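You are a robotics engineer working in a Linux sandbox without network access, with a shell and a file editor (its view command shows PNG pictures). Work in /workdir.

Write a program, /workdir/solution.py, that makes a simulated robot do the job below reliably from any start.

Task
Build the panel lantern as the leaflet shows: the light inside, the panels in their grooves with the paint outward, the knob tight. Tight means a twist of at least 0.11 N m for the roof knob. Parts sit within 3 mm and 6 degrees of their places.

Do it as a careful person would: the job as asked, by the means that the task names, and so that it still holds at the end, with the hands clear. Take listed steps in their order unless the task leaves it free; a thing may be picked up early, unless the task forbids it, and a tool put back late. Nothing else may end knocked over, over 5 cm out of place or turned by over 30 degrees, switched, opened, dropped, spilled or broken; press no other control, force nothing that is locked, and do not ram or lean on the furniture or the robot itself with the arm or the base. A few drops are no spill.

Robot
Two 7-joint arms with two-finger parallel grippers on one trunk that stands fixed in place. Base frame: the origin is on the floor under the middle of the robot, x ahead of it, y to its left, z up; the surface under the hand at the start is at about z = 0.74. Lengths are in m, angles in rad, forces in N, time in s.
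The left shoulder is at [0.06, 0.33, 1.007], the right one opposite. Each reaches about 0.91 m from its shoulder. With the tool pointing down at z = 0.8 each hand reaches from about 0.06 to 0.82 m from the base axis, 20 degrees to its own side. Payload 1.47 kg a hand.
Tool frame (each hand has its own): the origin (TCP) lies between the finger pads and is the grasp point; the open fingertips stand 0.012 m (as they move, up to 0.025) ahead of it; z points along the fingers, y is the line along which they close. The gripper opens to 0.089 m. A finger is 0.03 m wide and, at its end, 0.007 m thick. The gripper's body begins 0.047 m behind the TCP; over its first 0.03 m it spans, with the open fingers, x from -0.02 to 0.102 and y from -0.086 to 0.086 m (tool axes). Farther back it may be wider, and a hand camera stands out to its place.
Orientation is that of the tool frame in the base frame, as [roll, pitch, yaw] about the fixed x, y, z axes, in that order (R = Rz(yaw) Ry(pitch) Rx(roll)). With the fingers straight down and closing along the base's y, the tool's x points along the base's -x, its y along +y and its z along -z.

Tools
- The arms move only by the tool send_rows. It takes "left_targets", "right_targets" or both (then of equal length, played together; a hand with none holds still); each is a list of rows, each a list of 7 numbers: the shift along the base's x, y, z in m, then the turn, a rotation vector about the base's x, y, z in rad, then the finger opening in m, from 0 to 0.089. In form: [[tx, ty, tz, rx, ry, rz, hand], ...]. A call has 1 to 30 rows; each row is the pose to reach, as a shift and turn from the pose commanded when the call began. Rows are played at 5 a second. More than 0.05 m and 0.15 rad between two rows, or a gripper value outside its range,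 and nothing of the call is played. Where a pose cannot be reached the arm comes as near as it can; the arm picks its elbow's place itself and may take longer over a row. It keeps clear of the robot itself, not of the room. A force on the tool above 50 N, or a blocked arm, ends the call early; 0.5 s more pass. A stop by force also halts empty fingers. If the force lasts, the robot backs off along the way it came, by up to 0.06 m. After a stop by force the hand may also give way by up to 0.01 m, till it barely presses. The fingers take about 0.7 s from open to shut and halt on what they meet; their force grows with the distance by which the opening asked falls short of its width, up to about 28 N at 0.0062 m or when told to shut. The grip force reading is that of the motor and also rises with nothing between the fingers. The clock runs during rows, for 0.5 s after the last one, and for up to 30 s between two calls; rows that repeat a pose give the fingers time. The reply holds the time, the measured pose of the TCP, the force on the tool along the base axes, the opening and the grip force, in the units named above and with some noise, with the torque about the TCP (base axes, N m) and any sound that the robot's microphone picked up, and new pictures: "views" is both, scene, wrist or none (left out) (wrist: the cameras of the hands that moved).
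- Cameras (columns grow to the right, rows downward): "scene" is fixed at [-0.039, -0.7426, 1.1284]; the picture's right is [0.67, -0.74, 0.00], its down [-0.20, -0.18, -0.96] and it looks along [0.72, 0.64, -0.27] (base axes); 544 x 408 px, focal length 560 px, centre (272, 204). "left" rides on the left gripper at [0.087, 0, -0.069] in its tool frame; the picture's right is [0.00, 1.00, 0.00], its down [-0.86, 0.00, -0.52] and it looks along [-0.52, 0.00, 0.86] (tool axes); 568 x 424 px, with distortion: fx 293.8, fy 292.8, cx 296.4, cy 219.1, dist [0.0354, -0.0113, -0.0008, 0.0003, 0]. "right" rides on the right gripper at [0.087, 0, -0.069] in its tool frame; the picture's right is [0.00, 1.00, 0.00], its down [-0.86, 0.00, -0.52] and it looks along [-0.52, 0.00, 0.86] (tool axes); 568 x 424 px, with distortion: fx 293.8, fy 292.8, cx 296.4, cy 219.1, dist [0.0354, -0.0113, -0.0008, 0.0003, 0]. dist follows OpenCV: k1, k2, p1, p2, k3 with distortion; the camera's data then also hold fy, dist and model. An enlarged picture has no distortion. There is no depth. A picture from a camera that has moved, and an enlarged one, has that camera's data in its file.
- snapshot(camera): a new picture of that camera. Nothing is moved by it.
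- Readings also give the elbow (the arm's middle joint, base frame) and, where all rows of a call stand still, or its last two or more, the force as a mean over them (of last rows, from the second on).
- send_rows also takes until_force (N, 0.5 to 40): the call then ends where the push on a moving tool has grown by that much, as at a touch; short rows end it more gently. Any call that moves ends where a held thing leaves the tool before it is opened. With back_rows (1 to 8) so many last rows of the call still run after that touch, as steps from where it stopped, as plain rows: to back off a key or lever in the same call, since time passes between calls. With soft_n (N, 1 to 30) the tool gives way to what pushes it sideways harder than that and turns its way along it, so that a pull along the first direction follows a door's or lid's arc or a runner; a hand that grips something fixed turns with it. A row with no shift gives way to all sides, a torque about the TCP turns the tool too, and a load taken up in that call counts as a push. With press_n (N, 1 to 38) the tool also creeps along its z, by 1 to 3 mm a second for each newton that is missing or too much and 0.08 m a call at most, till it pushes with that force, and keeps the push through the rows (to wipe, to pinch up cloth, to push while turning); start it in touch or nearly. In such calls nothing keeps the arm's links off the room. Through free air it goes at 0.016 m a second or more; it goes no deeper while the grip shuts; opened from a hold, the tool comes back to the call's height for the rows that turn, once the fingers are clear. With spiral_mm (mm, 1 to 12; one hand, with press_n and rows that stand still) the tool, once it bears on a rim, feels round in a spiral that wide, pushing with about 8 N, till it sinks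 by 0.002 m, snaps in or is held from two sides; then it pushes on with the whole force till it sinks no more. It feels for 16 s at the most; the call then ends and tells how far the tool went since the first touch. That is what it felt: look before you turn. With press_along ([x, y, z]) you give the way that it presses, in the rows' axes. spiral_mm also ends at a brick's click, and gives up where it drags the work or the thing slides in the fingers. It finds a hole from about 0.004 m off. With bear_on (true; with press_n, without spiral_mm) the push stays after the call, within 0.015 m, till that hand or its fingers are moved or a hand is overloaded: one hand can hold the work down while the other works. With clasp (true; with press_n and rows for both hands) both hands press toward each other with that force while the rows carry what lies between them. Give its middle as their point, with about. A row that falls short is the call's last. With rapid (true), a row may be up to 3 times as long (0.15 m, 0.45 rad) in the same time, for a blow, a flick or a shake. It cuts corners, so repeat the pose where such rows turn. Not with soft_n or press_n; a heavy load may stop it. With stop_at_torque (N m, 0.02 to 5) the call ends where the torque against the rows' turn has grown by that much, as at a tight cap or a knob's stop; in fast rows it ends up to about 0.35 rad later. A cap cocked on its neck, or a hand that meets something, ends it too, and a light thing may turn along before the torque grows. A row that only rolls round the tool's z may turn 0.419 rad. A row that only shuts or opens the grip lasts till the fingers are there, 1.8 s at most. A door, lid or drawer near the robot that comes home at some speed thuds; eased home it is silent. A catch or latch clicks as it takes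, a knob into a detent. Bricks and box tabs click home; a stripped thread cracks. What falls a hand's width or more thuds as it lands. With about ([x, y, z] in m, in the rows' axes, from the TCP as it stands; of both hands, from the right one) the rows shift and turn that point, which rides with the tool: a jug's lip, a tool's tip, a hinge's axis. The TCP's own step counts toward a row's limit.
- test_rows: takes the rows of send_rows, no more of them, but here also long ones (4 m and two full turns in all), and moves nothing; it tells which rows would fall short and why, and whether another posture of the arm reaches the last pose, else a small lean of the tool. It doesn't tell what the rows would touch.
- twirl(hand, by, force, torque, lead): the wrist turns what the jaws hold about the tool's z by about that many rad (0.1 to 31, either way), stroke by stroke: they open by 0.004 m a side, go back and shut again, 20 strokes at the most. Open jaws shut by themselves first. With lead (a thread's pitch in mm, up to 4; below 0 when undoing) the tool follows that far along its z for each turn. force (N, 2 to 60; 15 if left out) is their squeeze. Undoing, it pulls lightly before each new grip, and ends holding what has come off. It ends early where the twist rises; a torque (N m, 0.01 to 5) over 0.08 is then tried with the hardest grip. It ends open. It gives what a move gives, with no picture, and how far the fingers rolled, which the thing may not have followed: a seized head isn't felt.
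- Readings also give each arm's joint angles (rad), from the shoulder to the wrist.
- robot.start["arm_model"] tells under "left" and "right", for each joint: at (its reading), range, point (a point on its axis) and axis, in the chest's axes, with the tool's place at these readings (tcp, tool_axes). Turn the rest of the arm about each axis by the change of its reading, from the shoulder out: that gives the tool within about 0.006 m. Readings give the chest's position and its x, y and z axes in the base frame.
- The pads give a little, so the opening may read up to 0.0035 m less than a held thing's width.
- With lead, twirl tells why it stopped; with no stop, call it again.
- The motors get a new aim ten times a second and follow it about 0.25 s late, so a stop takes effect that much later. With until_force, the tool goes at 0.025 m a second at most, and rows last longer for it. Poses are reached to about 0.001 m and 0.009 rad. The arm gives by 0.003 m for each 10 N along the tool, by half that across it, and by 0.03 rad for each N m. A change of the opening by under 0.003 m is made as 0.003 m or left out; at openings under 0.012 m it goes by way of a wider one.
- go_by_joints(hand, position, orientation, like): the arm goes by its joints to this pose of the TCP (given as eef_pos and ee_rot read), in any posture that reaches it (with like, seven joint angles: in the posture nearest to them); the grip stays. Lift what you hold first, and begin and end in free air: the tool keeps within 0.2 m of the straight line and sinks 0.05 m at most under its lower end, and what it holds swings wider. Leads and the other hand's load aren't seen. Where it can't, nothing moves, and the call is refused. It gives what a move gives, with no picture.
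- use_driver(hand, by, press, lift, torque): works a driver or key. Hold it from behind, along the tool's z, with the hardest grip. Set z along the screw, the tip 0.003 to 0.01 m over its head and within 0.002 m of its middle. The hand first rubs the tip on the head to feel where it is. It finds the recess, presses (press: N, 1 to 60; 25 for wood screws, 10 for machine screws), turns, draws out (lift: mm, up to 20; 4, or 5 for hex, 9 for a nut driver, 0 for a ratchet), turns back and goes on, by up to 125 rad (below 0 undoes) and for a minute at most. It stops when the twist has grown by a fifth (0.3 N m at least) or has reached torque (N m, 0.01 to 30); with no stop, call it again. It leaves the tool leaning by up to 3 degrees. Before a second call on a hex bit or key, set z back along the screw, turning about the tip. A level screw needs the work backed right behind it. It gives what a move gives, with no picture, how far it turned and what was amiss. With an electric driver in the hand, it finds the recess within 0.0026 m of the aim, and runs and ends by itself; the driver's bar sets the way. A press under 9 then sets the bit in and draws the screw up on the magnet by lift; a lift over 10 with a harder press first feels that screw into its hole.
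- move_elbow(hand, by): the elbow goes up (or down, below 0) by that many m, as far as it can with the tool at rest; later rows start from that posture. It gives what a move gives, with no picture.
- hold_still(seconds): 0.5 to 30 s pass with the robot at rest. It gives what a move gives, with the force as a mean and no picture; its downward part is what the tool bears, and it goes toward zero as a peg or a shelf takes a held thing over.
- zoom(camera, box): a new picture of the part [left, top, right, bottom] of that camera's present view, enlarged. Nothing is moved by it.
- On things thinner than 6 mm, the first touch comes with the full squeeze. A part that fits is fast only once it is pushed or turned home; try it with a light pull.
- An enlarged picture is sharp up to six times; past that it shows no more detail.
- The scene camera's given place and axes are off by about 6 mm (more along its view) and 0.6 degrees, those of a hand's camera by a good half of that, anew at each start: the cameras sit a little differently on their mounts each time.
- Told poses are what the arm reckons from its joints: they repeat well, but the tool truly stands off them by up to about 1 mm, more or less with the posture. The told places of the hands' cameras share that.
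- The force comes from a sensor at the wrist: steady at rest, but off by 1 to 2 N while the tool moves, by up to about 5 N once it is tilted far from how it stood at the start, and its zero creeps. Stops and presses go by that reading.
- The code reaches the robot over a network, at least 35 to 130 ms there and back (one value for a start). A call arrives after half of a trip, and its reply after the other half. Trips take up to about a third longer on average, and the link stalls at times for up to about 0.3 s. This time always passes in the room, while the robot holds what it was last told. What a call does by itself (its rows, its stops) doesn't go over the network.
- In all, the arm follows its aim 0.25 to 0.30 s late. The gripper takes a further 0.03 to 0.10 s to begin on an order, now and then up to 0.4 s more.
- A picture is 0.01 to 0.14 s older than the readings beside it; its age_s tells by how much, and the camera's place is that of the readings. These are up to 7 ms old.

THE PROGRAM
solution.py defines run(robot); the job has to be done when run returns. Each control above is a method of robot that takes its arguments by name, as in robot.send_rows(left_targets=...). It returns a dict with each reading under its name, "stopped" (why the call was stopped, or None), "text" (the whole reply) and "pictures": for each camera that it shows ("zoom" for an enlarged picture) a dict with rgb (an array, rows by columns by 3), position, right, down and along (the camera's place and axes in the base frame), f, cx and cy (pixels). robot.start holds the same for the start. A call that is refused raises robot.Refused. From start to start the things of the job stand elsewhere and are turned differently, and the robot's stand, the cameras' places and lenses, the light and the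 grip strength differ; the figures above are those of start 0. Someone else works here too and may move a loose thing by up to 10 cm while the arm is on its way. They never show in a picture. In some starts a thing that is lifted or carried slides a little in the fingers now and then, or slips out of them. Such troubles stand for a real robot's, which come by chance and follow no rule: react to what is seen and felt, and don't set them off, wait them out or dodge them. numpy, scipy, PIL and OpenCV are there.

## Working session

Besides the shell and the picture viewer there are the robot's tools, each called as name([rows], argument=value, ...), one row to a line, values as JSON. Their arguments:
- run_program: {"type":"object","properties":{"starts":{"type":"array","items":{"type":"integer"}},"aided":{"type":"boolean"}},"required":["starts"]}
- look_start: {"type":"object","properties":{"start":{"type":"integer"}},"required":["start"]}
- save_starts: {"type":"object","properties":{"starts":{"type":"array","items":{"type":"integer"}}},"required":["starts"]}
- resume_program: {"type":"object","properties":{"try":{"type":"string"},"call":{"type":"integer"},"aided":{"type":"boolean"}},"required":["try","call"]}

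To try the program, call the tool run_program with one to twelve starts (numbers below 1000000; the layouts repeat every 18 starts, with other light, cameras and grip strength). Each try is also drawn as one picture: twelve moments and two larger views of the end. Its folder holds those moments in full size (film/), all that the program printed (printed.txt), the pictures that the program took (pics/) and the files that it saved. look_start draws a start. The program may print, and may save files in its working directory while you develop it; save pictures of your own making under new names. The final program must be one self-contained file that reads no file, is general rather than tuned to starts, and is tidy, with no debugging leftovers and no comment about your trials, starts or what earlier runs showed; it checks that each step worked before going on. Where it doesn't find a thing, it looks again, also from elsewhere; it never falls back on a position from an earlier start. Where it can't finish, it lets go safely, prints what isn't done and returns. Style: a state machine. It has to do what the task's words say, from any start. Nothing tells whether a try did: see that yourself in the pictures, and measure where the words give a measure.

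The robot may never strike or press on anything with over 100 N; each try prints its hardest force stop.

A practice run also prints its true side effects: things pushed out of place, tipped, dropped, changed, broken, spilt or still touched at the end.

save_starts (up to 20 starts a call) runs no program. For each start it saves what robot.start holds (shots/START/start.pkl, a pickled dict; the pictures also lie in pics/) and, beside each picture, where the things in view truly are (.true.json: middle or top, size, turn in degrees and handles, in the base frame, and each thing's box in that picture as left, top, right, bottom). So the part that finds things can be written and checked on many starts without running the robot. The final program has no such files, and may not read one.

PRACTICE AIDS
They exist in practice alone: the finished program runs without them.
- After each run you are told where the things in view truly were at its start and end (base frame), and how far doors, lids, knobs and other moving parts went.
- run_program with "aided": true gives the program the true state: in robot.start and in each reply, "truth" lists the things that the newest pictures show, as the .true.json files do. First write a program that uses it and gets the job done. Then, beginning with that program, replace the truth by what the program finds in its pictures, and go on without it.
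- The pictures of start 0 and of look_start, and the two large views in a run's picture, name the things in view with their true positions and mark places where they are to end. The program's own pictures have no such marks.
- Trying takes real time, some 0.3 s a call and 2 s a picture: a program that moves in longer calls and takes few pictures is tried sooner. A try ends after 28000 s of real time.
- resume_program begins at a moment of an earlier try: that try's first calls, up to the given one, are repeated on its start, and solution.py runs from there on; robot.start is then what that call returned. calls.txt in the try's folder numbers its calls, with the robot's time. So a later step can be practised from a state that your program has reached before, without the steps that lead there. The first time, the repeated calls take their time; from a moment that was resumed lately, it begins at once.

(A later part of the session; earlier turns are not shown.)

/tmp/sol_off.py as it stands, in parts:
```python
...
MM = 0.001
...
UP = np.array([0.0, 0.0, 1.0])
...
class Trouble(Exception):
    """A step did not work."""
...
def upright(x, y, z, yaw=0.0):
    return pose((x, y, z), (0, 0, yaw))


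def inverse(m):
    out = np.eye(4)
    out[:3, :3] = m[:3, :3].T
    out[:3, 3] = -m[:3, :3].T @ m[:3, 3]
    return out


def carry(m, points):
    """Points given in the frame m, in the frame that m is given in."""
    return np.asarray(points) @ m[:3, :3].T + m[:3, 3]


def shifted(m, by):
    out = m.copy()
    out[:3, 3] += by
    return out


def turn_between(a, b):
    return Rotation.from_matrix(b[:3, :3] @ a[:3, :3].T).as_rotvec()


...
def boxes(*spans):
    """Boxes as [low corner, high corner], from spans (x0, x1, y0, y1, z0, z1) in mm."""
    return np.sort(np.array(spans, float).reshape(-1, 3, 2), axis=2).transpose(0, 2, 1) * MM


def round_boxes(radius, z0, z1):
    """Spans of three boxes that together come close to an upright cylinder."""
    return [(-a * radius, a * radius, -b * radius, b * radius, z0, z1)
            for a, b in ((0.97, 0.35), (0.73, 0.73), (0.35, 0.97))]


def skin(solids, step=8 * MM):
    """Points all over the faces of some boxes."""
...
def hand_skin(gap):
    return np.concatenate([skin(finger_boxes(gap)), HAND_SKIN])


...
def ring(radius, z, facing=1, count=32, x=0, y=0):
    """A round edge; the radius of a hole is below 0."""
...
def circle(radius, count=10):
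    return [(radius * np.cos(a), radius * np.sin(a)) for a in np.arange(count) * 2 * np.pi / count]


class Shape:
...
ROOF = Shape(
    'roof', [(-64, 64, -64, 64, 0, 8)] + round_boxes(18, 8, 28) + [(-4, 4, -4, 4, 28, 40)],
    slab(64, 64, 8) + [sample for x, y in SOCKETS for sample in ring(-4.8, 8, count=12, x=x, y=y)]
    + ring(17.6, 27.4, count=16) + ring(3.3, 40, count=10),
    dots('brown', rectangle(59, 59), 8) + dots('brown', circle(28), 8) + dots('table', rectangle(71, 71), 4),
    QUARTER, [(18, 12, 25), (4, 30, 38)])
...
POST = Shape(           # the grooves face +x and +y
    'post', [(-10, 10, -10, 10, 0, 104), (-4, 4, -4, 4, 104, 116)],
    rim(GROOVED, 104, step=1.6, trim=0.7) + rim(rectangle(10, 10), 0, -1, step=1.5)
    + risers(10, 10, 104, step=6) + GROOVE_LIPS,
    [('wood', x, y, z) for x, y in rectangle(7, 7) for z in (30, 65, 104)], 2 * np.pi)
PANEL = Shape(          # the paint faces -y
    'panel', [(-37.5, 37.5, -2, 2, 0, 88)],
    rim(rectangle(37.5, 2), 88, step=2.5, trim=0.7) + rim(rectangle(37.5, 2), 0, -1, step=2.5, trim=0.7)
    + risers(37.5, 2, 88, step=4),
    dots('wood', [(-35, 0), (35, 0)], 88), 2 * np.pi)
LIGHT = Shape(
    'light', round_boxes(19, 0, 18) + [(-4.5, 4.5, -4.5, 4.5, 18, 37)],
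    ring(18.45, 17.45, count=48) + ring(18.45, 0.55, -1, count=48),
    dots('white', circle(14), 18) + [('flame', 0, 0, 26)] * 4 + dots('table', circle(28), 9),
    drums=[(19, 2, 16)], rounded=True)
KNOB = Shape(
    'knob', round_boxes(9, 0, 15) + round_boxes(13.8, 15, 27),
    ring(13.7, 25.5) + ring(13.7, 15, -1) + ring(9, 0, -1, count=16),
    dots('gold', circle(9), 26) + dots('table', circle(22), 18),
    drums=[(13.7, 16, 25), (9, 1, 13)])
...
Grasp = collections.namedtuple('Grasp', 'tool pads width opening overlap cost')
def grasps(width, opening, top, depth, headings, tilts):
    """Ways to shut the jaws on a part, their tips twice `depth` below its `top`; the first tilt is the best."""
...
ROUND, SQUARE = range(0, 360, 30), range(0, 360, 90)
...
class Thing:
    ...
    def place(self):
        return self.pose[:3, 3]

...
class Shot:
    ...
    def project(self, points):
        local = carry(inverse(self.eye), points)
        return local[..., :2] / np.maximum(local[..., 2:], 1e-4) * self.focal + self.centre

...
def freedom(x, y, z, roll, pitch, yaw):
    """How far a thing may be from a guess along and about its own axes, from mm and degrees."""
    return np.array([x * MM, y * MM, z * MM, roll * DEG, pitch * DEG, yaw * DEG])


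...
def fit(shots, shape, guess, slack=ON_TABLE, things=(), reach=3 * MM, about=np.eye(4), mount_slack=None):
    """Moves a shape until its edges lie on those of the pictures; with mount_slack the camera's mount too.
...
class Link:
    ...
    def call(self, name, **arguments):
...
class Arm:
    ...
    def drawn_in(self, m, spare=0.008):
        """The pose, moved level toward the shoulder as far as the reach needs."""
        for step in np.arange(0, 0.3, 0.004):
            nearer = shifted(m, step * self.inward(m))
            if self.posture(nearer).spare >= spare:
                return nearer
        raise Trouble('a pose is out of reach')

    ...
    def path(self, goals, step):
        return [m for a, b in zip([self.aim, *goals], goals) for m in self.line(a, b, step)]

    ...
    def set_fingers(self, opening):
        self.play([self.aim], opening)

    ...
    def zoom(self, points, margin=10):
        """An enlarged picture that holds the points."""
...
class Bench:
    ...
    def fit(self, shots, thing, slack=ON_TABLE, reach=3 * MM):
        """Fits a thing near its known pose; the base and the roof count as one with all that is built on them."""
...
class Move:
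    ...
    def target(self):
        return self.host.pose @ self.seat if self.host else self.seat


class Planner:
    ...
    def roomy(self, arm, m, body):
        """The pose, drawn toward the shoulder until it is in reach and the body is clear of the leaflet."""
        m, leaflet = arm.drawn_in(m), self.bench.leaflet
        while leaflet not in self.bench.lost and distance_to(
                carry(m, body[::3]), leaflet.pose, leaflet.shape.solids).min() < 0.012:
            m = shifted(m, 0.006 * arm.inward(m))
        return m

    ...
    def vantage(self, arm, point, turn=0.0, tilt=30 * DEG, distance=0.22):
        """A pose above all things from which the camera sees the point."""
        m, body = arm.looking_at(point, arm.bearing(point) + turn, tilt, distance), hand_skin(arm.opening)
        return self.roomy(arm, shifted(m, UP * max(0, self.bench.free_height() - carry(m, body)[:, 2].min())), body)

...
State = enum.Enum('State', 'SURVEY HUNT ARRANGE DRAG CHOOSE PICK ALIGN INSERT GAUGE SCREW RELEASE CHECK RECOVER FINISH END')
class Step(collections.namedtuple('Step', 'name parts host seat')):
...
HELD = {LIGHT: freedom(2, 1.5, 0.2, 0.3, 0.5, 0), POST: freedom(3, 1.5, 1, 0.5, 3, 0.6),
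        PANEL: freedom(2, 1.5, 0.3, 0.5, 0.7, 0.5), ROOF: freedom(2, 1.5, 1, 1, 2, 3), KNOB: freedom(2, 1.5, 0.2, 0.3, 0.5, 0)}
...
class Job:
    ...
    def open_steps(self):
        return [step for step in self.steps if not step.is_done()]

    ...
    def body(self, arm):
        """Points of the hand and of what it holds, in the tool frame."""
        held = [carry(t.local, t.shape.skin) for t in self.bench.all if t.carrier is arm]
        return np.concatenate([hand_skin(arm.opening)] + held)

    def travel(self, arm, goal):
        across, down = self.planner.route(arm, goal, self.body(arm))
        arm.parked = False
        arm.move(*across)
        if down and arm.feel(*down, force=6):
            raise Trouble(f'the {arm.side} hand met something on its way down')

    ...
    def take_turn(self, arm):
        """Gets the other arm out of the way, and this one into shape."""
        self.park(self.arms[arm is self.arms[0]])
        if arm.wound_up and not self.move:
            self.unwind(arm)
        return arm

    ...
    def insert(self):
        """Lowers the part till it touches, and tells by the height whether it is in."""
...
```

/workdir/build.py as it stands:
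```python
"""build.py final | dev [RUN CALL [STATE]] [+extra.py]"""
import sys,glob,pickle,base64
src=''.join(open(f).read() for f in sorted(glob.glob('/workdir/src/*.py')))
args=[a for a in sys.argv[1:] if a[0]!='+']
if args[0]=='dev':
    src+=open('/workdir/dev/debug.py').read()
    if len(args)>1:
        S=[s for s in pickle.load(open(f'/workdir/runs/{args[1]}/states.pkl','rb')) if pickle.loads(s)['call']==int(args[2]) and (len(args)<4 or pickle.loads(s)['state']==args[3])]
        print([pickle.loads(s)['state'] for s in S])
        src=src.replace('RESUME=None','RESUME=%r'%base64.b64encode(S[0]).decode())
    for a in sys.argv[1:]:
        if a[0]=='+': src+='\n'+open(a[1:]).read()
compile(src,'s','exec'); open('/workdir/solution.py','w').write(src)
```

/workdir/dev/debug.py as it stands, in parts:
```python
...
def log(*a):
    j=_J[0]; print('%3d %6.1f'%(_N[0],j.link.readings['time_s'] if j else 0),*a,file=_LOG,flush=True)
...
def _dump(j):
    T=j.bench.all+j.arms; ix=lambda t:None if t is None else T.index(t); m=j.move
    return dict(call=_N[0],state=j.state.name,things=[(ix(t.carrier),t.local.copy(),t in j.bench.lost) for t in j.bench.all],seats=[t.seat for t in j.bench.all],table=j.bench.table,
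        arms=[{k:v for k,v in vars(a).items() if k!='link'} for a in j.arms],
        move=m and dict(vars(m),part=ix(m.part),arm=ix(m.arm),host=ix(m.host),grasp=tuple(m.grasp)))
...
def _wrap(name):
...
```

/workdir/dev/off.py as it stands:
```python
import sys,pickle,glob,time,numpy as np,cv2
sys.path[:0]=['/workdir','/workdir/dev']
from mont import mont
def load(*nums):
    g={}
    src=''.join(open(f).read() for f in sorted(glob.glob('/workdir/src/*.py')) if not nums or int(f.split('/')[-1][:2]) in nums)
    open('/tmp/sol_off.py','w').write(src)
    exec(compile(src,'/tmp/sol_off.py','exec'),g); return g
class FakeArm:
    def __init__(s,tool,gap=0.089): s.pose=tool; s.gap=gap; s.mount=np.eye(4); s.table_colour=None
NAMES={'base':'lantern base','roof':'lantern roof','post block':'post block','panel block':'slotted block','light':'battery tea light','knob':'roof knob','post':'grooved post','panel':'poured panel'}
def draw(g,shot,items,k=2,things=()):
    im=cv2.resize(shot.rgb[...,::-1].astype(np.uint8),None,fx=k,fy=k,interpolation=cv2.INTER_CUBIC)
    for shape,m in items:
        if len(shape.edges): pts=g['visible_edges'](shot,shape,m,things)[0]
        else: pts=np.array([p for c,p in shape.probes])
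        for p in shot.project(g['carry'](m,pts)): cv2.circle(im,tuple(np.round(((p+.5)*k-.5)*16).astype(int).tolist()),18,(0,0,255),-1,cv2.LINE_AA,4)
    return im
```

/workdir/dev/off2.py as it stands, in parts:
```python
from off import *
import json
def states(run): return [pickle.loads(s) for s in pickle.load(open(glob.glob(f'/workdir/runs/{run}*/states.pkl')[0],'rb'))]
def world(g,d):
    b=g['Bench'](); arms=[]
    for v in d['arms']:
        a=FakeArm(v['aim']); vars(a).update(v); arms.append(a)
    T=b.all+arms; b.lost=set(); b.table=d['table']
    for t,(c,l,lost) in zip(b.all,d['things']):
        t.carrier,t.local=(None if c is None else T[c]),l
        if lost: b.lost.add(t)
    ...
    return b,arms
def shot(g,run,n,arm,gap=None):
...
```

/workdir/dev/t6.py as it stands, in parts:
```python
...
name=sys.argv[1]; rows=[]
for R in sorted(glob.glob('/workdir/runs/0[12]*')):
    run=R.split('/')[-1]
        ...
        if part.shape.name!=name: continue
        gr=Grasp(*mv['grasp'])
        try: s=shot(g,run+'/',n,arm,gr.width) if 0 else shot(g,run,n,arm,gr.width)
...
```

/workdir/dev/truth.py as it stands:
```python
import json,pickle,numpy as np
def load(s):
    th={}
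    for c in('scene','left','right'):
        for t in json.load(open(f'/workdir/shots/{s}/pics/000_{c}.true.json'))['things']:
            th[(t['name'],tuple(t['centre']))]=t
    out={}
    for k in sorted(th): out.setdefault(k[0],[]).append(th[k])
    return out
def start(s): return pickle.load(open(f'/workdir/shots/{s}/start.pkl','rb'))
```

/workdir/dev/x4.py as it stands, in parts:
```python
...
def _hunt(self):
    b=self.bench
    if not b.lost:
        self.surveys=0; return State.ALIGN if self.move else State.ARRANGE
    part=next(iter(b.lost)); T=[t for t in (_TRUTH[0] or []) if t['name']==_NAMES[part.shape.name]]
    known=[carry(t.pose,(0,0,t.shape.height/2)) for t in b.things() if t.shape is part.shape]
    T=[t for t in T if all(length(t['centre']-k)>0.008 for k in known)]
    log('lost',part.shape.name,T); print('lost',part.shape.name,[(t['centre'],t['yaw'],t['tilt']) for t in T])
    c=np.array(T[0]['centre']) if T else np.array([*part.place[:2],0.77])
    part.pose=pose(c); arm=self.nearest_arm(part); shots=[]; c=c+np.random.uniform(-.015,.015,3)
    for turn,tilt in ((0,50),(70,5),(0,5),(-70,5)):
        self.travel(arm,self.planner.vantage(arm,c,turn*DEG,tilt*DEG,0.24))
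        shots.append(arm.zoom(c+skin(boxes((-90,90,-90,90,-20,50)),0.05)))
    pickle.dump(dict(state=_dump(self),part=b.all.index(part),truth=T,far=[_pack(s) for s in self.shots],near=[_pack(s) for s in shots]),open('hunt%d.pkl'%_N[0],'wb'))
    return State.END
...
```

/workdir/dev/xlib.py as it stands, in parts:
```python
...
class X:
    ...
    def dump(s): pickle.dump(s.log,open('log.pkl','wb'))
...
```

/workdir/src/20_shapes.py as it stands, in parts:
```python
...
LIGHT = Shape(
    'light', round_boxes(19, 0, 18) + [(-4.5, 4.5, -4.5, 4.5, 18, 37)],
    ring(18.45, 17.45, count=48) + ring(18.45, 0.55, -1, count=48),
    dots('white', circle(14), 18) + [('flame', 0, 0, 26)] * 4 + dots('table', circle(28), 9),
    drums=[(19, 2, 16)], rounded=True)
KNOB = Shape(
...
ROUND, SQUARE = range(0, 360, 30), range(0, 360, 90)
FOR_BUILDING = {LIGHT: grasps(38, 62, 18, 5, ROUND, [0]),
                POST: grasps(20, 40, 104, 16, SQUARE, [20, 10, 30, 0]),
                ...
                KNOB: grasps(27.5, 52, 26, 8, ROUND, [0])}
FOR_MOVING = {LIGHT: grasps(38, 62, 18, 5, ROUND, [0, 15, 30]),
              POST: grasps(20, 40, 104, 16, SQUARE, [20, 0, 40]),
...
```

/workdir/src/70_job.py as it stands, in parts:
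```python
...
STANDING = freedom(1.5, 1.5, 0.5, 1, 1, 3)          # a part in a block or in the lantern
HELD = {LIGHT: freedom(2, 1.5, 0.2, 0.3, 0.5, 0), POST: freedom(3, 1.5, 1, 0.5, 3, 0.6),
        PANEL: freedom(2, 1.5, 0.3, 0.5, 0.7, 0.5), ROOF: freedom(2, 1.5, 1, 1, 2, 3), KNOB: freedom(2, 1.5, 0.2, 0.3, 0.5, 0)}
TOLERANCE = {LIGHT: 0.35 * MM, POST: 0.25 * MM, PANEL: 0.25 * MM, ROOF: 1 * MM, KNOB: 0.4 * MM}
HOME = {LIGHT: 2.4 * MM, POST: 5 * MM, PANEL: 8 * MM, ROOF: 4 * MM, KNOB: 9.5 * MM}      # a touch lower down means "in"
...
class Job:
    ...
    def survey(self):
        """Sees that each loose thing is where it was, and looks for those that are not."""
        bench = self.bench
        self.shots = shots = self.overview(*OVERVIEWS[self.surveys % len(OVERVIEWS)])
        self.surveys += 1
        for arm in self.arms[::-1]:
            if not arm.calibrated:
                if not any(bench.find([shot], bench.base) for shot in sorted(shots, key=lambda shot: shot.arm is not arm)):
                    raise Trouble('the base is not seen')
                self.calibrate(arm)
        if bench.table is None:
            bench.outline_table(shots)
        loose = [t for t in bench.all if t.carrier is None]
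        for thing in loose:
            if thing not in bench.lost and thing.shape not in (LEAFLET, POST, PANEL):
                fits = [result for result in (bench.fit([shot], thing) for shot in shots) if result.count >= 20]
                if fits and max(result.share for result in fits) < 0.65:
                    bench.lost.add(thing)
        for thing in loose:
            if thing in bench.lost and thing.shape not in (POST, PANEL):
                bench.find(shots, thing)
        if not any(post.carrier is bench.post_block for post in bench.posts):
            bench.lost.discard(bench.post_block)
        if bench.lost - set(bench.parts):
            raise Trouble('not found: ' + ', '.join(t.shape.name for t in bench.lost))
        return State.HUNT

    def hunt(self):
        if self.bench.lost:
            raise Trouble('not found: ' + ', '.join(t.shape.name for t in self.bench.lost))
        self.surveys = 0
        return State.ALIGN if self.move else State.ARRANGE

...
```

```bash
cd /workdir; sed -i "s#runs/0\[12\]\*#runs/0[12][145]*#; s#        gr=Grasp(\*mv\['grasp'\])#        if len(mv['grasp'])<6: continue\n        gr=Grasp(*mv['grasp'])#" dev/t6.py; python3 dev/t6.py light | awk 'NR%2==0' | head -45
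```

```text
014_start11 47 tilt 0 tool 0 | 0.75 e  3.4  0.2 sw  -0.0 | 0.87 e -1.0  0.1 sw   6.1 | 1.00 e -2.5 -2.7 sw   5.1
014_start11 53 tilt 0 tool -0 | 0.79 e  3.4 -0.2 sw   0.0 | 0.83 e -0.7 -0.1 sw   9.2 | 0.98 e -2.4 -3.2 sw   4.5
014_start14 39 tilt 5 tool -5 | 0.95 e -3.8 -0.2 sw   0.1 | 0.91 e -4.5 -0.3 sw   6.4 | 0.83 e -5.2 -1.9 sw   2.4
014_start14 47 tilt 0 tool -0 | 0.90 e -1.8 -0.5 sw   0.1 | 0.90 e -2.5 -0.5 sw   6.1 | 0.95 e -3.1 -1.9 sw   2.8
014_start14 52 tilt 1 tool -0 | 1.00 e -1.8  0.2 sw   0.1 | 0.95 e -2.6  0.1 sw   6.0 | 0.98 e -2.9 -0.6 sw   4.1
014_start14 57 tilt 0 tool 0 | 0.88 e -2.1  0.1 sw   0.0 | 0.90 e -2.9 -0.0 sw   6.0 | 0.98 e -3.1 -0.7 sw   4.4
014_start14 63 tilt 0 tool 0 | 0.98 e -2.4  0.2 sw   0.1 | 0.95 e -3.2  0.2 sw   6.2 | 0.95 e -3.4 -0.4 sw   4.5
014_start14 69 tilt 0 tool 0 | 0.95 e -2.0  0.3 sw   0.1 | 0.95 e -2.7  0.3 sw   6.1 | 0.93 e -3.4 -1.3 sw   2.3
014_start14 74 tilt 0 tool 0 | 0.95 e -1.8 -0.2 sw   0.1 | 0.93 e -2.6 -0.3 sw   6.0 | 0.90 e -3.3 -1.9 sw   2.3
014_start14 79 tilt 0 tool -0 | 1.00 e -2.4  0.1 sw   0.2 | 0.98 e -3.2  0.0 sw   5.9 | 0.95 e -3.4 -0.6 sw   4.4
014_start14 87 tilt 1 tool -0 | 0.98 e -1.5  0.2 sw   0.1 | 0.93 e -2.2  0.1 sw   5.9 | 0.98 e -2.5 -0.6 sw   4.1
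021_start0 67 tilt 1 tool 0 | 0.78 e  0.8  1.3 sw  -0.1 | 0.80 e  0.0  1.3 sw  10.4 | 1.00 e -2.6 -2.9 sw   4.7
021_start0 77 tilt 6 tool -6 | 0.84 e  0.4  0.6 sw  -0.0 | 0.71 e -0.2  0.6 sw   7.4 | 1.00 e -3.1 -4.0 sw   3.3
021_start1 47 tilt 0 tool 0 | 0.89 e -2.1 -0.5 sw   0.0 | 0.82 e -3.5 -0.6 sw  10.9 | 0.93 e -4.6 -3.5 sw   3.6
021_start1 52 tilt 10 tool -10 | 0.77 e -1.3 -0.5 sw  -0.1 | 0.86 e -2.8 -0.5 sw  10.9 | 0.95 e -3.6 -3.0 sw   4.8
021_start1 61 tilt 10 tool -10 | 0.86 e -2.1 -0.4 sw  -0.0 | 0.80 e -3.6 -0.5 sw  11.0 | 0.98 e -4.4 -3.0 sw   4.7
021_start1 65 tilt 10 tool -10 | 0.89 e  1.6 -0.2 sw  -0.0 | 0.86 e -3.3 -0.2 sw  10.9 | 1.00 e -4.0 -2.7 sw   4.9
021_start1 75 tilt 10 tool -10 | 0.91 e -2.7 -2.6 sw   0.1 | 1.00 e -3.4 -2.6 sw   5.7 | 0.95 e -3.8 -3.5 sw   3.6
021_start1 81 tilt 10 tool -10 | 0.74 e -2.9 -2.4 sw   0.0 | 0.98 e -3.6 -2.5 sw   5.4 | 0.93 e -4.1 -3.7 sw   2.8
021_start1 90 tilt 3 tool -3 | 0.88 e -2.8 -2.3 sw   0.0 | 0.95 e -3.5 -2.3 sw   5.6 | 0.91 e -4.0 -3.6 sw   2.8
021_start1 96 tilt 12 tool -12 | 0.84 e -2.9 -2.4 sw   0.1 | 0.98 e -3.7 -2.4 sw   5.4 | 0.93 e -4.2 -3.6 sw   2.8
021_start2 47 tilt 0 tool -0 | 0.95 e -1.4 -2.3 sw   0.1 | 0.95 e -2.4 -2.4 sw   6.8 | 0.98 e -2.8 -3.5 sw   4.5
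021_start2 52 tilt 0 tool -0 | 0.92 e -2.0 -2.4 sw   0.1 | 0.95 e -3.0 -2.5 sw   7.0 | 1.00 e -3.4 -3.8 sw   3.8
021_start2 63 tilt 6 tool 6 | 0.98 e -1.9 -2.2 sw   0.1 | 0.95 e -2.9 -2.3 sw   7.0 | 1.00 e -3.2 -3.5 sw   3.9
021_start2 71 tilt 16 tool 16 | 0.90 e -1.3 -2.7 sw  -0.0 | 0.98 e -2.3 -2.8 sw   7.1 | 0.93 e -2.7 -4.2 sw   3.5
021_start2 80 tilt 16 tool 16 | 0.97 e -1.1 -2.0 sw   0.0 | 0.93 e -2.2 -2.1 sw   7.1 | 0.98 e -2.5 -3.3 sw   4.0
021_start2 88 tilt 13 tool 13 | 0.95 e -1.2 -2.8 sw   0.1 | 0.95 e -2.3 -2.9 sw   7.0 | 0.95 e -2.6 -4.0 sw   4.3
021_start4 38 tilt 0 tool -0 | 0.78 e  0.5  0.7 sw  -0.0 | 0.74 e  0.0  0.7 sw   6.0 | 1.00 e -2.6 -3.6 sw   3.8
021_start4 43 tilt 0 tool -0 | 0.68 e  0.7  0.7 sw  -0.1 | 0.61 e  0.7  0.7 sw   0.1 | 0.98 e -2.2 -2.9 sw   4.7
021_start4 46 tilt 6 tool -6 | 0.81 e  0.8  0.9 sw   0.0 | 0.83 e  0.1  0.9 sw   6.6 | 1.00 e -2.4 -3.2 sw   4.0
021_start4 79 tilt 0 tool -0 | 0.87 e  0.4  0.8 sw  -0.1 | 0.89 e  1.0  0.8 sw  -5.4 | 1.00 e -2.7 -3.4 sw   3.8
021_start5 47 tilt 1 tool 15 | 0.77 e  0.1  0.5 sw  -0.1 | 0.74 e  0.9  0.5 sw  -4.1 | 1.00 e -2.1 -5.1 sw   1.4
021_start5 63 tilt 0 tool -0 | 0.82 e  0.3  0.6 sw  -0.0 | 0.51 e  0.0  0.6 sw   6.0 | 0.98 e -2.9 -3.1 sw   6.0
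021_start5 69 tilt 3 tool -3 | 0.68 e -2.8  0.2 sw  -0.0 | 0.78 e -0.2  0.2 sw  10.7 | 0.95 e -2.6 -4.3 sw   4.0
021_start7 49 tilt 0 tool -0 | 0.77 e  0.1  0.5 sw  -0.1 | 0.85 e -0.9  0.6 sw  10.3 | 0.98 e -2.5 -2.9 sw   4.2
```

```bash
cd /workdir; python3 - <<'EOF'
import sys; sys.path[:0]=['dev','.']
from off2 import *
import truth
print(truth.load(0)['battery tea light'][0]['size'],truth.load(0)['roof knob'][0]['size'],truth.load(0)['grooved post'][0]['size'])
g=load(); globals().update({k:v for k,v in g.items() if k[0]!='_'})
ims=[]
for run,n in (('021_start4',38),('021_start1',47)):
    d=[d for d in states(run) if d['call']<n][-1]; b,arms=world(g,d); mv=d['move']; T=b.all+arms; arm=T[mv['arm']]; part=T[mv['part']]; gr=Grasp(*mv['grasp'])
    s=shot(g,run,n,arm,gr.width); part.local=inverse(gr.tool)
    r=fit([s],LIGHT,part.pose,HELD[LIGHT],[],4*MM,gr.pads)
    px=s.project(carry(r.pose,(0,0,.012))); im=draw(g,s,[(LIGHT,r.pose)],3); x,y=(px*3).astype(int)
    ims.append(im[max(0,y-330):y+330,max(0,x-330):x+330][:640,:640])
h=min(i.shape[0] for i in ims); cv2.imwrite('/tmp/a.png',np.hstack([i[:h] for i in ims]))
EOF
```

```text
[0.038, 0.038, 0.037] [0.028, 0.028, 0.029] [0.02, 0.02, 0.116]
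```

View /tmp/a.png

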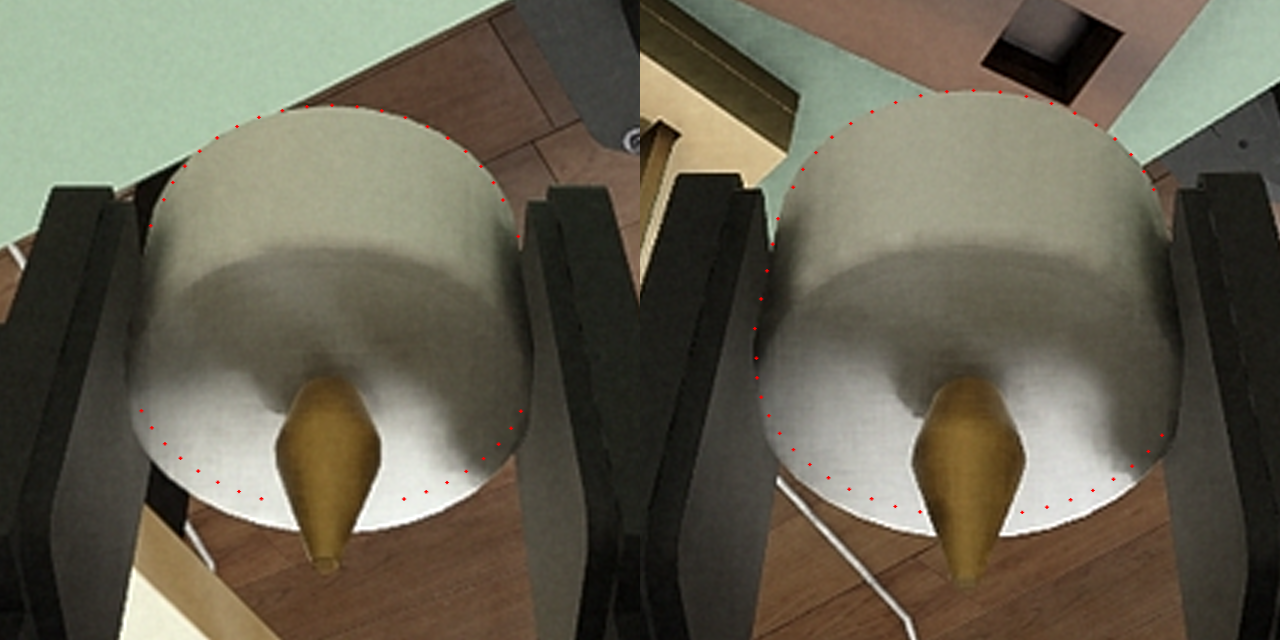

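```bash
cd /workdir; cat > dev/t7.py <<'EOF'
from off2 import *
import re
g=load(); MM=1e-3; globals().update({k:v for k,v in g.items() if k[0]!='_'})
cases=[]
for R in sorted(glob.glob('/workdir/runs/021*')):
    run=R.split('/')[-1]; S=states(run); L=open(R+'/log.txt').read(); seen=set(); cnt={}
    for m in re.finditer(r'fit light \[(\d+)\] share (\S+) n (\d+).*? at (\S+) (\S+) (\S+)  T (\S+) (\S+) (\S+) y\S+ t(\d+)',L):
        n=int(m[1]); d=[d for d in S if d['call']<n][-1]
        if n in seen or d['state'] not in('ALIGN','PICK','CHOOSE') or m[10]!='0' : continue
        seen.add(n); b,arms=world(g,d); mv=d['move']; T=b.all+arms
        if not mv: continue
        arm=T[mv['arm']]; gr=Grasp(*mv['grasp']); cnt[d['state']]=cnt.get(d['state'],0)+1
        if cnt[d['state']]>3 or T[mv['part']] is not b.light: continue
        s=shot(g,run,n,arm,gr.width if d['state']=='ALIGN' else gr.opening); s.arm=FakeArm(arm.pose); s.arm.mount=arm.mount
        c=(np.array([float(m[k]) for k in(4,5,6)])+[float(m[k]) for k in(7,8,9)])*MM
        if d['state']=='PICK': c[2]=0.74
        cases.append((d['state'],s,upright(*c),run,n))
print(len(cases))
for zt in (17.45,19,20,21,22):
  for rt in (18,18.5,19):
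    sh=Shape('light',round_boxes(19,0,zt),ring(rt,zt,count=48)+ring(18.45,0.55,-1,count=48),drums=[(19,2,16)],rounded=True)
    o={}
    for st,s,m,run,n in cases:
        r=fit([s],sh,m,freedom(3,3,0.01,0.01,0.01,0),[],3*MM); e=(m-r.pose)[:3,3]@s.tool[:3,:3]*1000
        o.setdefault(st,[]).append((r.share,e[0],e[1]))
    print(zt,rt,*[(k,np.round(np.mean(v,0),2).tolist(),round(np.std(v,0)[1],2)) for k,v in o.items()])
EOF
python3 dev/t7.py
```

```text
21
17.45 18 ('PICK', [0.81, 2.57, 0.02], np.float64(0.56)) ('ALIGN', [0.76, 0.49, 0.21], np.float64(1.94))
17.45 18.5 ('PICK', [0.8, 2.05, 0.11], np.float64(0.57)) ('ALIGN', [0.76, 0.4, 0.15], np.float64(1.76))
17.45 19 ('PICK', [0.82, 0.98, 0.06], np.float64(0.75)) ('ALIGN', [0.79, -0.03, 0.13], np.float64(1.24))
19 18 ('PICK', [0.77, 1.07, 0.07], np.float64(0.9)) ('ALIGN', [0.83, -0.21, 0.11], np.float64(1.21))
19 18.5 ('PICK', [0.81, -0.18, 0.13], np.float64(0.62)) ('ALIGN', [0.87, -0.35, 0.12], np.float64(1.1))
19 19 ('PICK', [1.0, -0.23, 0.07], np.float64(0.53)) ('ALIGN', [0.94, 0.01, 0.04], np.float64(0.9))
20 18 ('PICK', [0.9, -0.2, 0.13], np.float64(0.47)) ('ALIGN', [0.97, 0.06, 0.01], np.float64(0.9))
20 18.5 ('PICK', [1.0, -0.28, 0.08], np.float64(0.57)) ('ALIGN', [0.95, -0.03, 0.04], np.float64(0.95))
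20 19 ('PICK', [1.0, -0.6, 0.08], np.float64(0.58)) ('ALIGN', [0.96, -0.23, 0.03], np.float64(0.93))
21 18 ('PICK', [0.99, -0.4, 0.1], np.float64(0.58)) ('ALIGN', [0.96, -0.27, -0.0], np.float64(0.94))
21 18.5 ('PICK', [1.0, -0.77, 0.03], np.float64(0.6)) ('ALIGN', [0.85, -0.44, 0.01], np.float64(1.08))
21 19 ('PICK', [0.78, -0.99, -0.03], np.float64(0.86)) ('ALIGN', [0.81, -1.61, -0.0], np.float64(1.69))
22 18 ('PICK', [0.92, -0.59, 0.06], np.float64(0.5)) ('ALIGN', [0.8, -0.62, -0.02], np.float64(0.99))
22 18.5 ('PICK', [0.84, -1.62, -0.04], np.float64(0.87)) ('ALIGN', [0.81, -2.17, 0.11], np.float64(1.47))
22 19 ('PICK', [0.69, -2.21, -0.02], np.float64(0.96)) ('ALIGN', [0.82, -2.2, 0.16], np.float64(1.5))
```

```bash
cd /workdir; python3 - <<'EOF'
import sys; sys.path.insert(0,'dev'); from ed import *
sub(S,"round_boxes(19, 0, 18) + [(-4.5, 4.5, -4.5, 4.5, 18, 37)]","round_boxes(19, 0, 20) + [(-4.5, 4.5, -4.5, 4.5, 20, 37)]")
sub(S,"ring(18.45, 17.45, count=48)","ring(18.5, 19.7, count=48)")
sub(S,"circle(14), 18)","circle(14), 20)")
sub(S,"(19, 2, 16)","(19, 2, 18)")
sub(S,"grasps(38, 62, 18, 5, ROUND, [0])","grasps(38, 62, 20, 6, ROUND, [0])")
sub(S,"grasps(38, 62, 18, 5, ROUND, [0, 15, 30])","grasps(38, 62, 20, 6, ROUND, [0, 15, 30])")
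EOF
python3 dev/t6.py light | awk 'NR%4==0' | head -45; sed -i "s#runs/0\[12\]\[145\]\*#runs/0[12][1-9]*#" dev/t6.py;  python3 dev/t6.py knob | head
```

```text
014_start11 53 tilt 0 tool -0 | 1.00 e  0.1 -0.2 sw   0.1 | 1.00 e -0.0 -0.2 sw   1.0 | 0.97 e -0.1 -0.6 sw  -0.2
014_start14 47 tilt 0 tool -0 | 0.81 e -1.8 -0.4 sw  -0.2 | 0.88 e -1.3 -0.2 sw  -3.8 | 0.93 e -0.7  0.9 sw  -1.2
014_start14 57 tilt 0 tool 0 | 0.95 e -3.6  0.1 sw   0.1 | 0.90 e -1.6  0.3 sw  -3.7 | 0.98 e -1.0  1.5 sw  -0.7
014_start14 69 tilt 0 tool 0 | 0.97 e -4.7  0.3 sw   0.2 | 0.95 e -1.5  0.6 sw  -3.7 | 0.98 e -0.8  1.9 sw  -0.7
014_start14 79 tilt 0 tool -0 | 0.95 e -4.3  0.1 sw   0.1 | 0.95 e -1.9  0.4 sw  -3.7 | 0.95 e -1.3  1.5 sw  -1.1
021_start0 67 tilt 1 tool 0 | 0.94 e  0.8  1.1 sw   0.1 | 0.97 e  0.3  1.1 sw   3.8 | 1.00 e -0.3 -0.5 sw  -1.0
021_start1 47 tilt 0 tool 0 | 0.98 e -2.1 -0.5 sw   0.0 | 0.98 e -2.1 -0.5 sw   0.1 | 0.98 e -2.0 -0.4 sw   0.3
021_start1 61 tilt 10 tool -10 | 0.98 e -2.1 -0.4 sw   0.0 | 0.98 e -2.1 -0.4 sw   0.0 | 0.98 e -2.1 -0.4 sw   0.1
021_start1 75 tilt 10 tool -10 | 0.68 e -2.7 -2.6 sw   0.0 | 0.88 e -2.2 -2.4 sw  -4.3 | 1.00 e -1.3 -0.5 sw  -0.2
021_start1 90 tilt 3 tool -3 | 0.65 e -2.8 -2.3 sw  -0.0 | 0.91 e -2.2 -2.1 sw  -4.3 | 0.95 e -1.4 -0.5 sw  -0.8
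021_start2 47 tilt 0 tool -0 | 0.93 e -1.4 -2.2 sw  -0.1 | 0.97 e -0.9 -2.1 sw  -3.3 | 1.00 e -0.5 -0.9 sw  -0.6
021_start2 63 tilt 6 tool 6 | 0.93 e -1.9 -2.1 sw  -0.2 | 1.00 e -1.4 -2.0 sw  -3.5 | 1.00 e -1.0 -1.1 sw  -1.4
021_start2 80 tilt 16 tool 16 | 1.00 e -1.1 -1.9 sw  -0.1 | 1.00 e -0.6 -1.8 sw  -3.5 | 1.00 e -0.3 -0.9 sw  -1.4
021_start4 38 tilt 0 tool -0 | 1.00 e  0.6  0.6 sw   0.1 | 0.95 e  0.1  0.5 sw   3.0 | 1.00 e -0.2 -0.5 sw  -0.1
021_start4 46 tilt 6 tool -6 | 0.97 e  0.8  0.8 sw   0.1 | 0.95 e  0.3  0.8 sw   2.8 | 1.00 e  0.0 -0.3 sw  -0.4
021_start5 47 tilt 1 tool 15 | 0.95 e  0.2  0.4 sw  -0.0 | 0.98 e  0.7  0.3 sw  -2.7 | 1.00 e -0.4 -1.6 sw  -0.9
021_start5 69 tilt 3 tool -3 | 0.86 e  0.7  0.1 sw  -0.0 | 0.97 e  0.1  0.0 sw   4.4 | 0.95 e -0.4 -1.7 sw  -0.7
018_start3 546 tilt 0 tool 0 | 0.94 e  0.7  0.8 sw   0.0 | 0.96 e  0.6  0.7 sw  -0.2 | 0.98 e -0.1  0.1 sw  -0.6
018_start3 548 tilt 0 tool 0 | 1.00 e  0.8  1.3 sw  -0.0 | 1.00 e  0.7  1.2 sw  -0.2 | 1.00 e  0.1  0.6 sw  -0.5
021_start0 37 tilt 0 tool -0 | 0.92 e  0.6  0.3 sw  -0.1 | 0.92 e  0.5  0.3 sw  -0.5 | 0.90 e -0.6 -0.6 sw  -1.1
021_start0 40 tilt 0 tool -0 | 0.90 e -0.0  0.5 sw  -0.0 | 0.90 e -0.1  0.4 sw  -0.1 | 0.90 e -0.7 -0.1 sw  -0.6
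021_start0 42 tilt 0 tool -0 | 0.88 e  0.3  0.6 sw   0.0 | 0.85 e  0.3  0.5 sw   0.1 | 0.90 e -0.7 -0.3 sw  -0.6
```

```bash
cd /workdir; python3 - <<'EOF'
import sys; sys.path.insert(0,'dev'); from ed import *
cut(J,"HELD = {","TOLERANCE",'''HELD = {LIGHT: freedom(2, 1.5, 2, 0.3, 0.5, 0), POST: freedom(3, 1.5, 1, 0.5, 3, 0.6),
        PANEL: freedom(2, 1.5, 0.3, 0.5, 0.7, 0.5), ROOF: freedom(2, 1.5, 1, 1, 2, 3), KNOB: freedom(2, 1.5, 2, 0.3, 0.5, 0)}
''')
sub(J,"    def hunt(self):",'''    def stereo_views(self, arm, spot):
        """Five pictures of the table round a spot: from above it, and from four sides of there."""
        arm.opening = arm.OPEN
        middle, shots = arm.drawn_in(self.planner.vantage(arm, spot, distance=0.27), 0.045), []
        inward = arm.inward(middle)
        around = spot + skin(boxes((-110, 110, -110, 110, 0, 0)), 0.11)
        for by in (0 * UP, inward, -inward, np.cross(UP, inward), np.cross(inward, UP)):
            self.travel(arm, self.planner.roomy(arm, shifted(middle, 0.045 * by), hand_skin(arm.OPEN)))
            shots.append(arm.zoom(around, 0))
        return shots

    def hunt(self):''')
EOF
cat > dev/drop.py <<'EOF'
_DICE=[None]
def _force_drop(self):
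    """opens the fingers somewhere on the way"""
    m=self.move; arm=self.take_turn(m.arm); dice=_DICE[0]
    hover=shifted(m.target@inverse(m.part.local),(m.entry+4*MM)*UP)
    route=self.planner.route(arm,hover,self.body(arm)); path=arm.path(route[0],0.035)+arm.path(route[0][-1:],0.035)[:0]
    k=0 if dice.random()<0.15 else dice.integers(len(path)); path=(path+[path[-1]]*2)[:k+2]
    rows=[[*map(float,(p-arm.aim)[:3,3]),*map(float,turn_between(arm.aim,p)),0.0 if i<k else min(.089,m.grasp.width+0.008)] for i,p in enumerate(path)]
    self.link.call('send_rows',**{arm.side+'_targets':rows[:30]}); arm.aim=arm.pose; arm.opening=0.0; arm.set_fingers(0)
    log('FORCED DROP',m.part.shape.name,k,'of',len(route[0]))
    raise Trouble('forced drop')
_al=Job.align
def _align(self):
    m=self.move
    if _DICE[0] is None: _DICE[0]=np.random.default_rng(int(self.arms[1].mount[0,3]*1e7)%100000+globals().get('SEED',0))
    if not getattr(m,'rolled',0):
        m.rolled=1
        if _WANT(self,m): _force_drop(self)
    return _al(self)
Job.align=_align
EOF
cat > dev/x5.py <<'EOF'
def _WANT(self,m):
    if m.host not in(self.bench.base,self.bench.roof): return False
    gone=[t.shape for t in _GONE]
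    return m.part.shape in(ROOF,KNOB) or (POST in gone and m.part.shape is PANEL) or _DICE[0].random()<{LIGHT:.6,POST:.3,PANEL:.5}[m.part.shape]
_GONE=[]
def _pack(s):
    return dict(side=s.arm.side,tool=s.tool,gap=s.gap,told=s.told,focal=s.focal,centre=s.centre,n=s.n,rgb=cv2.imencode('.png',s.rgb.astype(np.uint8))[1])
_rec=Job.recover
def _recover(self):
    m=self.move; r=_rec(self); b=self.bench
    if m and m.part in b.lost:
        part=m.part; arm=m.arm; spot=np.array([*part.place[:2],0.76]); shots=self.stereo_views(arm,spot)
        pickle.dump(dict(state=_dump(self),part=b.all.index(part),gone=[b.all.index(t) for t in _GONE],spot=spot,truth=_TRUTH[0],near=[_pack(s) for s in shots]),open('hunt%d.pkl'%_N[0],'wb'))
        if m.host in(b.base,b.roof):
            step=self.open_steps()[0]; self.steps.remove(step); _GONE.append(part)
            for s in self.steps:
                if part in s.parts: s.parts.remove(part)
        else: return State.END
        self.troubles=self.retries=0
        return State.CHOOSE
    return r
Job.recover=_recover
_init=Job.__init__
def _jinit(self,robot):
    _init(self,robot); self.steps=[Step(s.name,list(s.parts),s.host,s.seat) for s in self.steps]
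Job.__init__=_jinit
def _hunt(self):
    b=self.bench
    if b.lost-set(_GONE): raise Trouble('not found')
    self.surveys=0; return State.ALIGN if self.move else State.ARRANGE
Job.hunt=_hunt; _wrap('hunt')
EOF
python3 build.py dev +dev/drop.py +dev/x5.py
```

```text
(no output)
```

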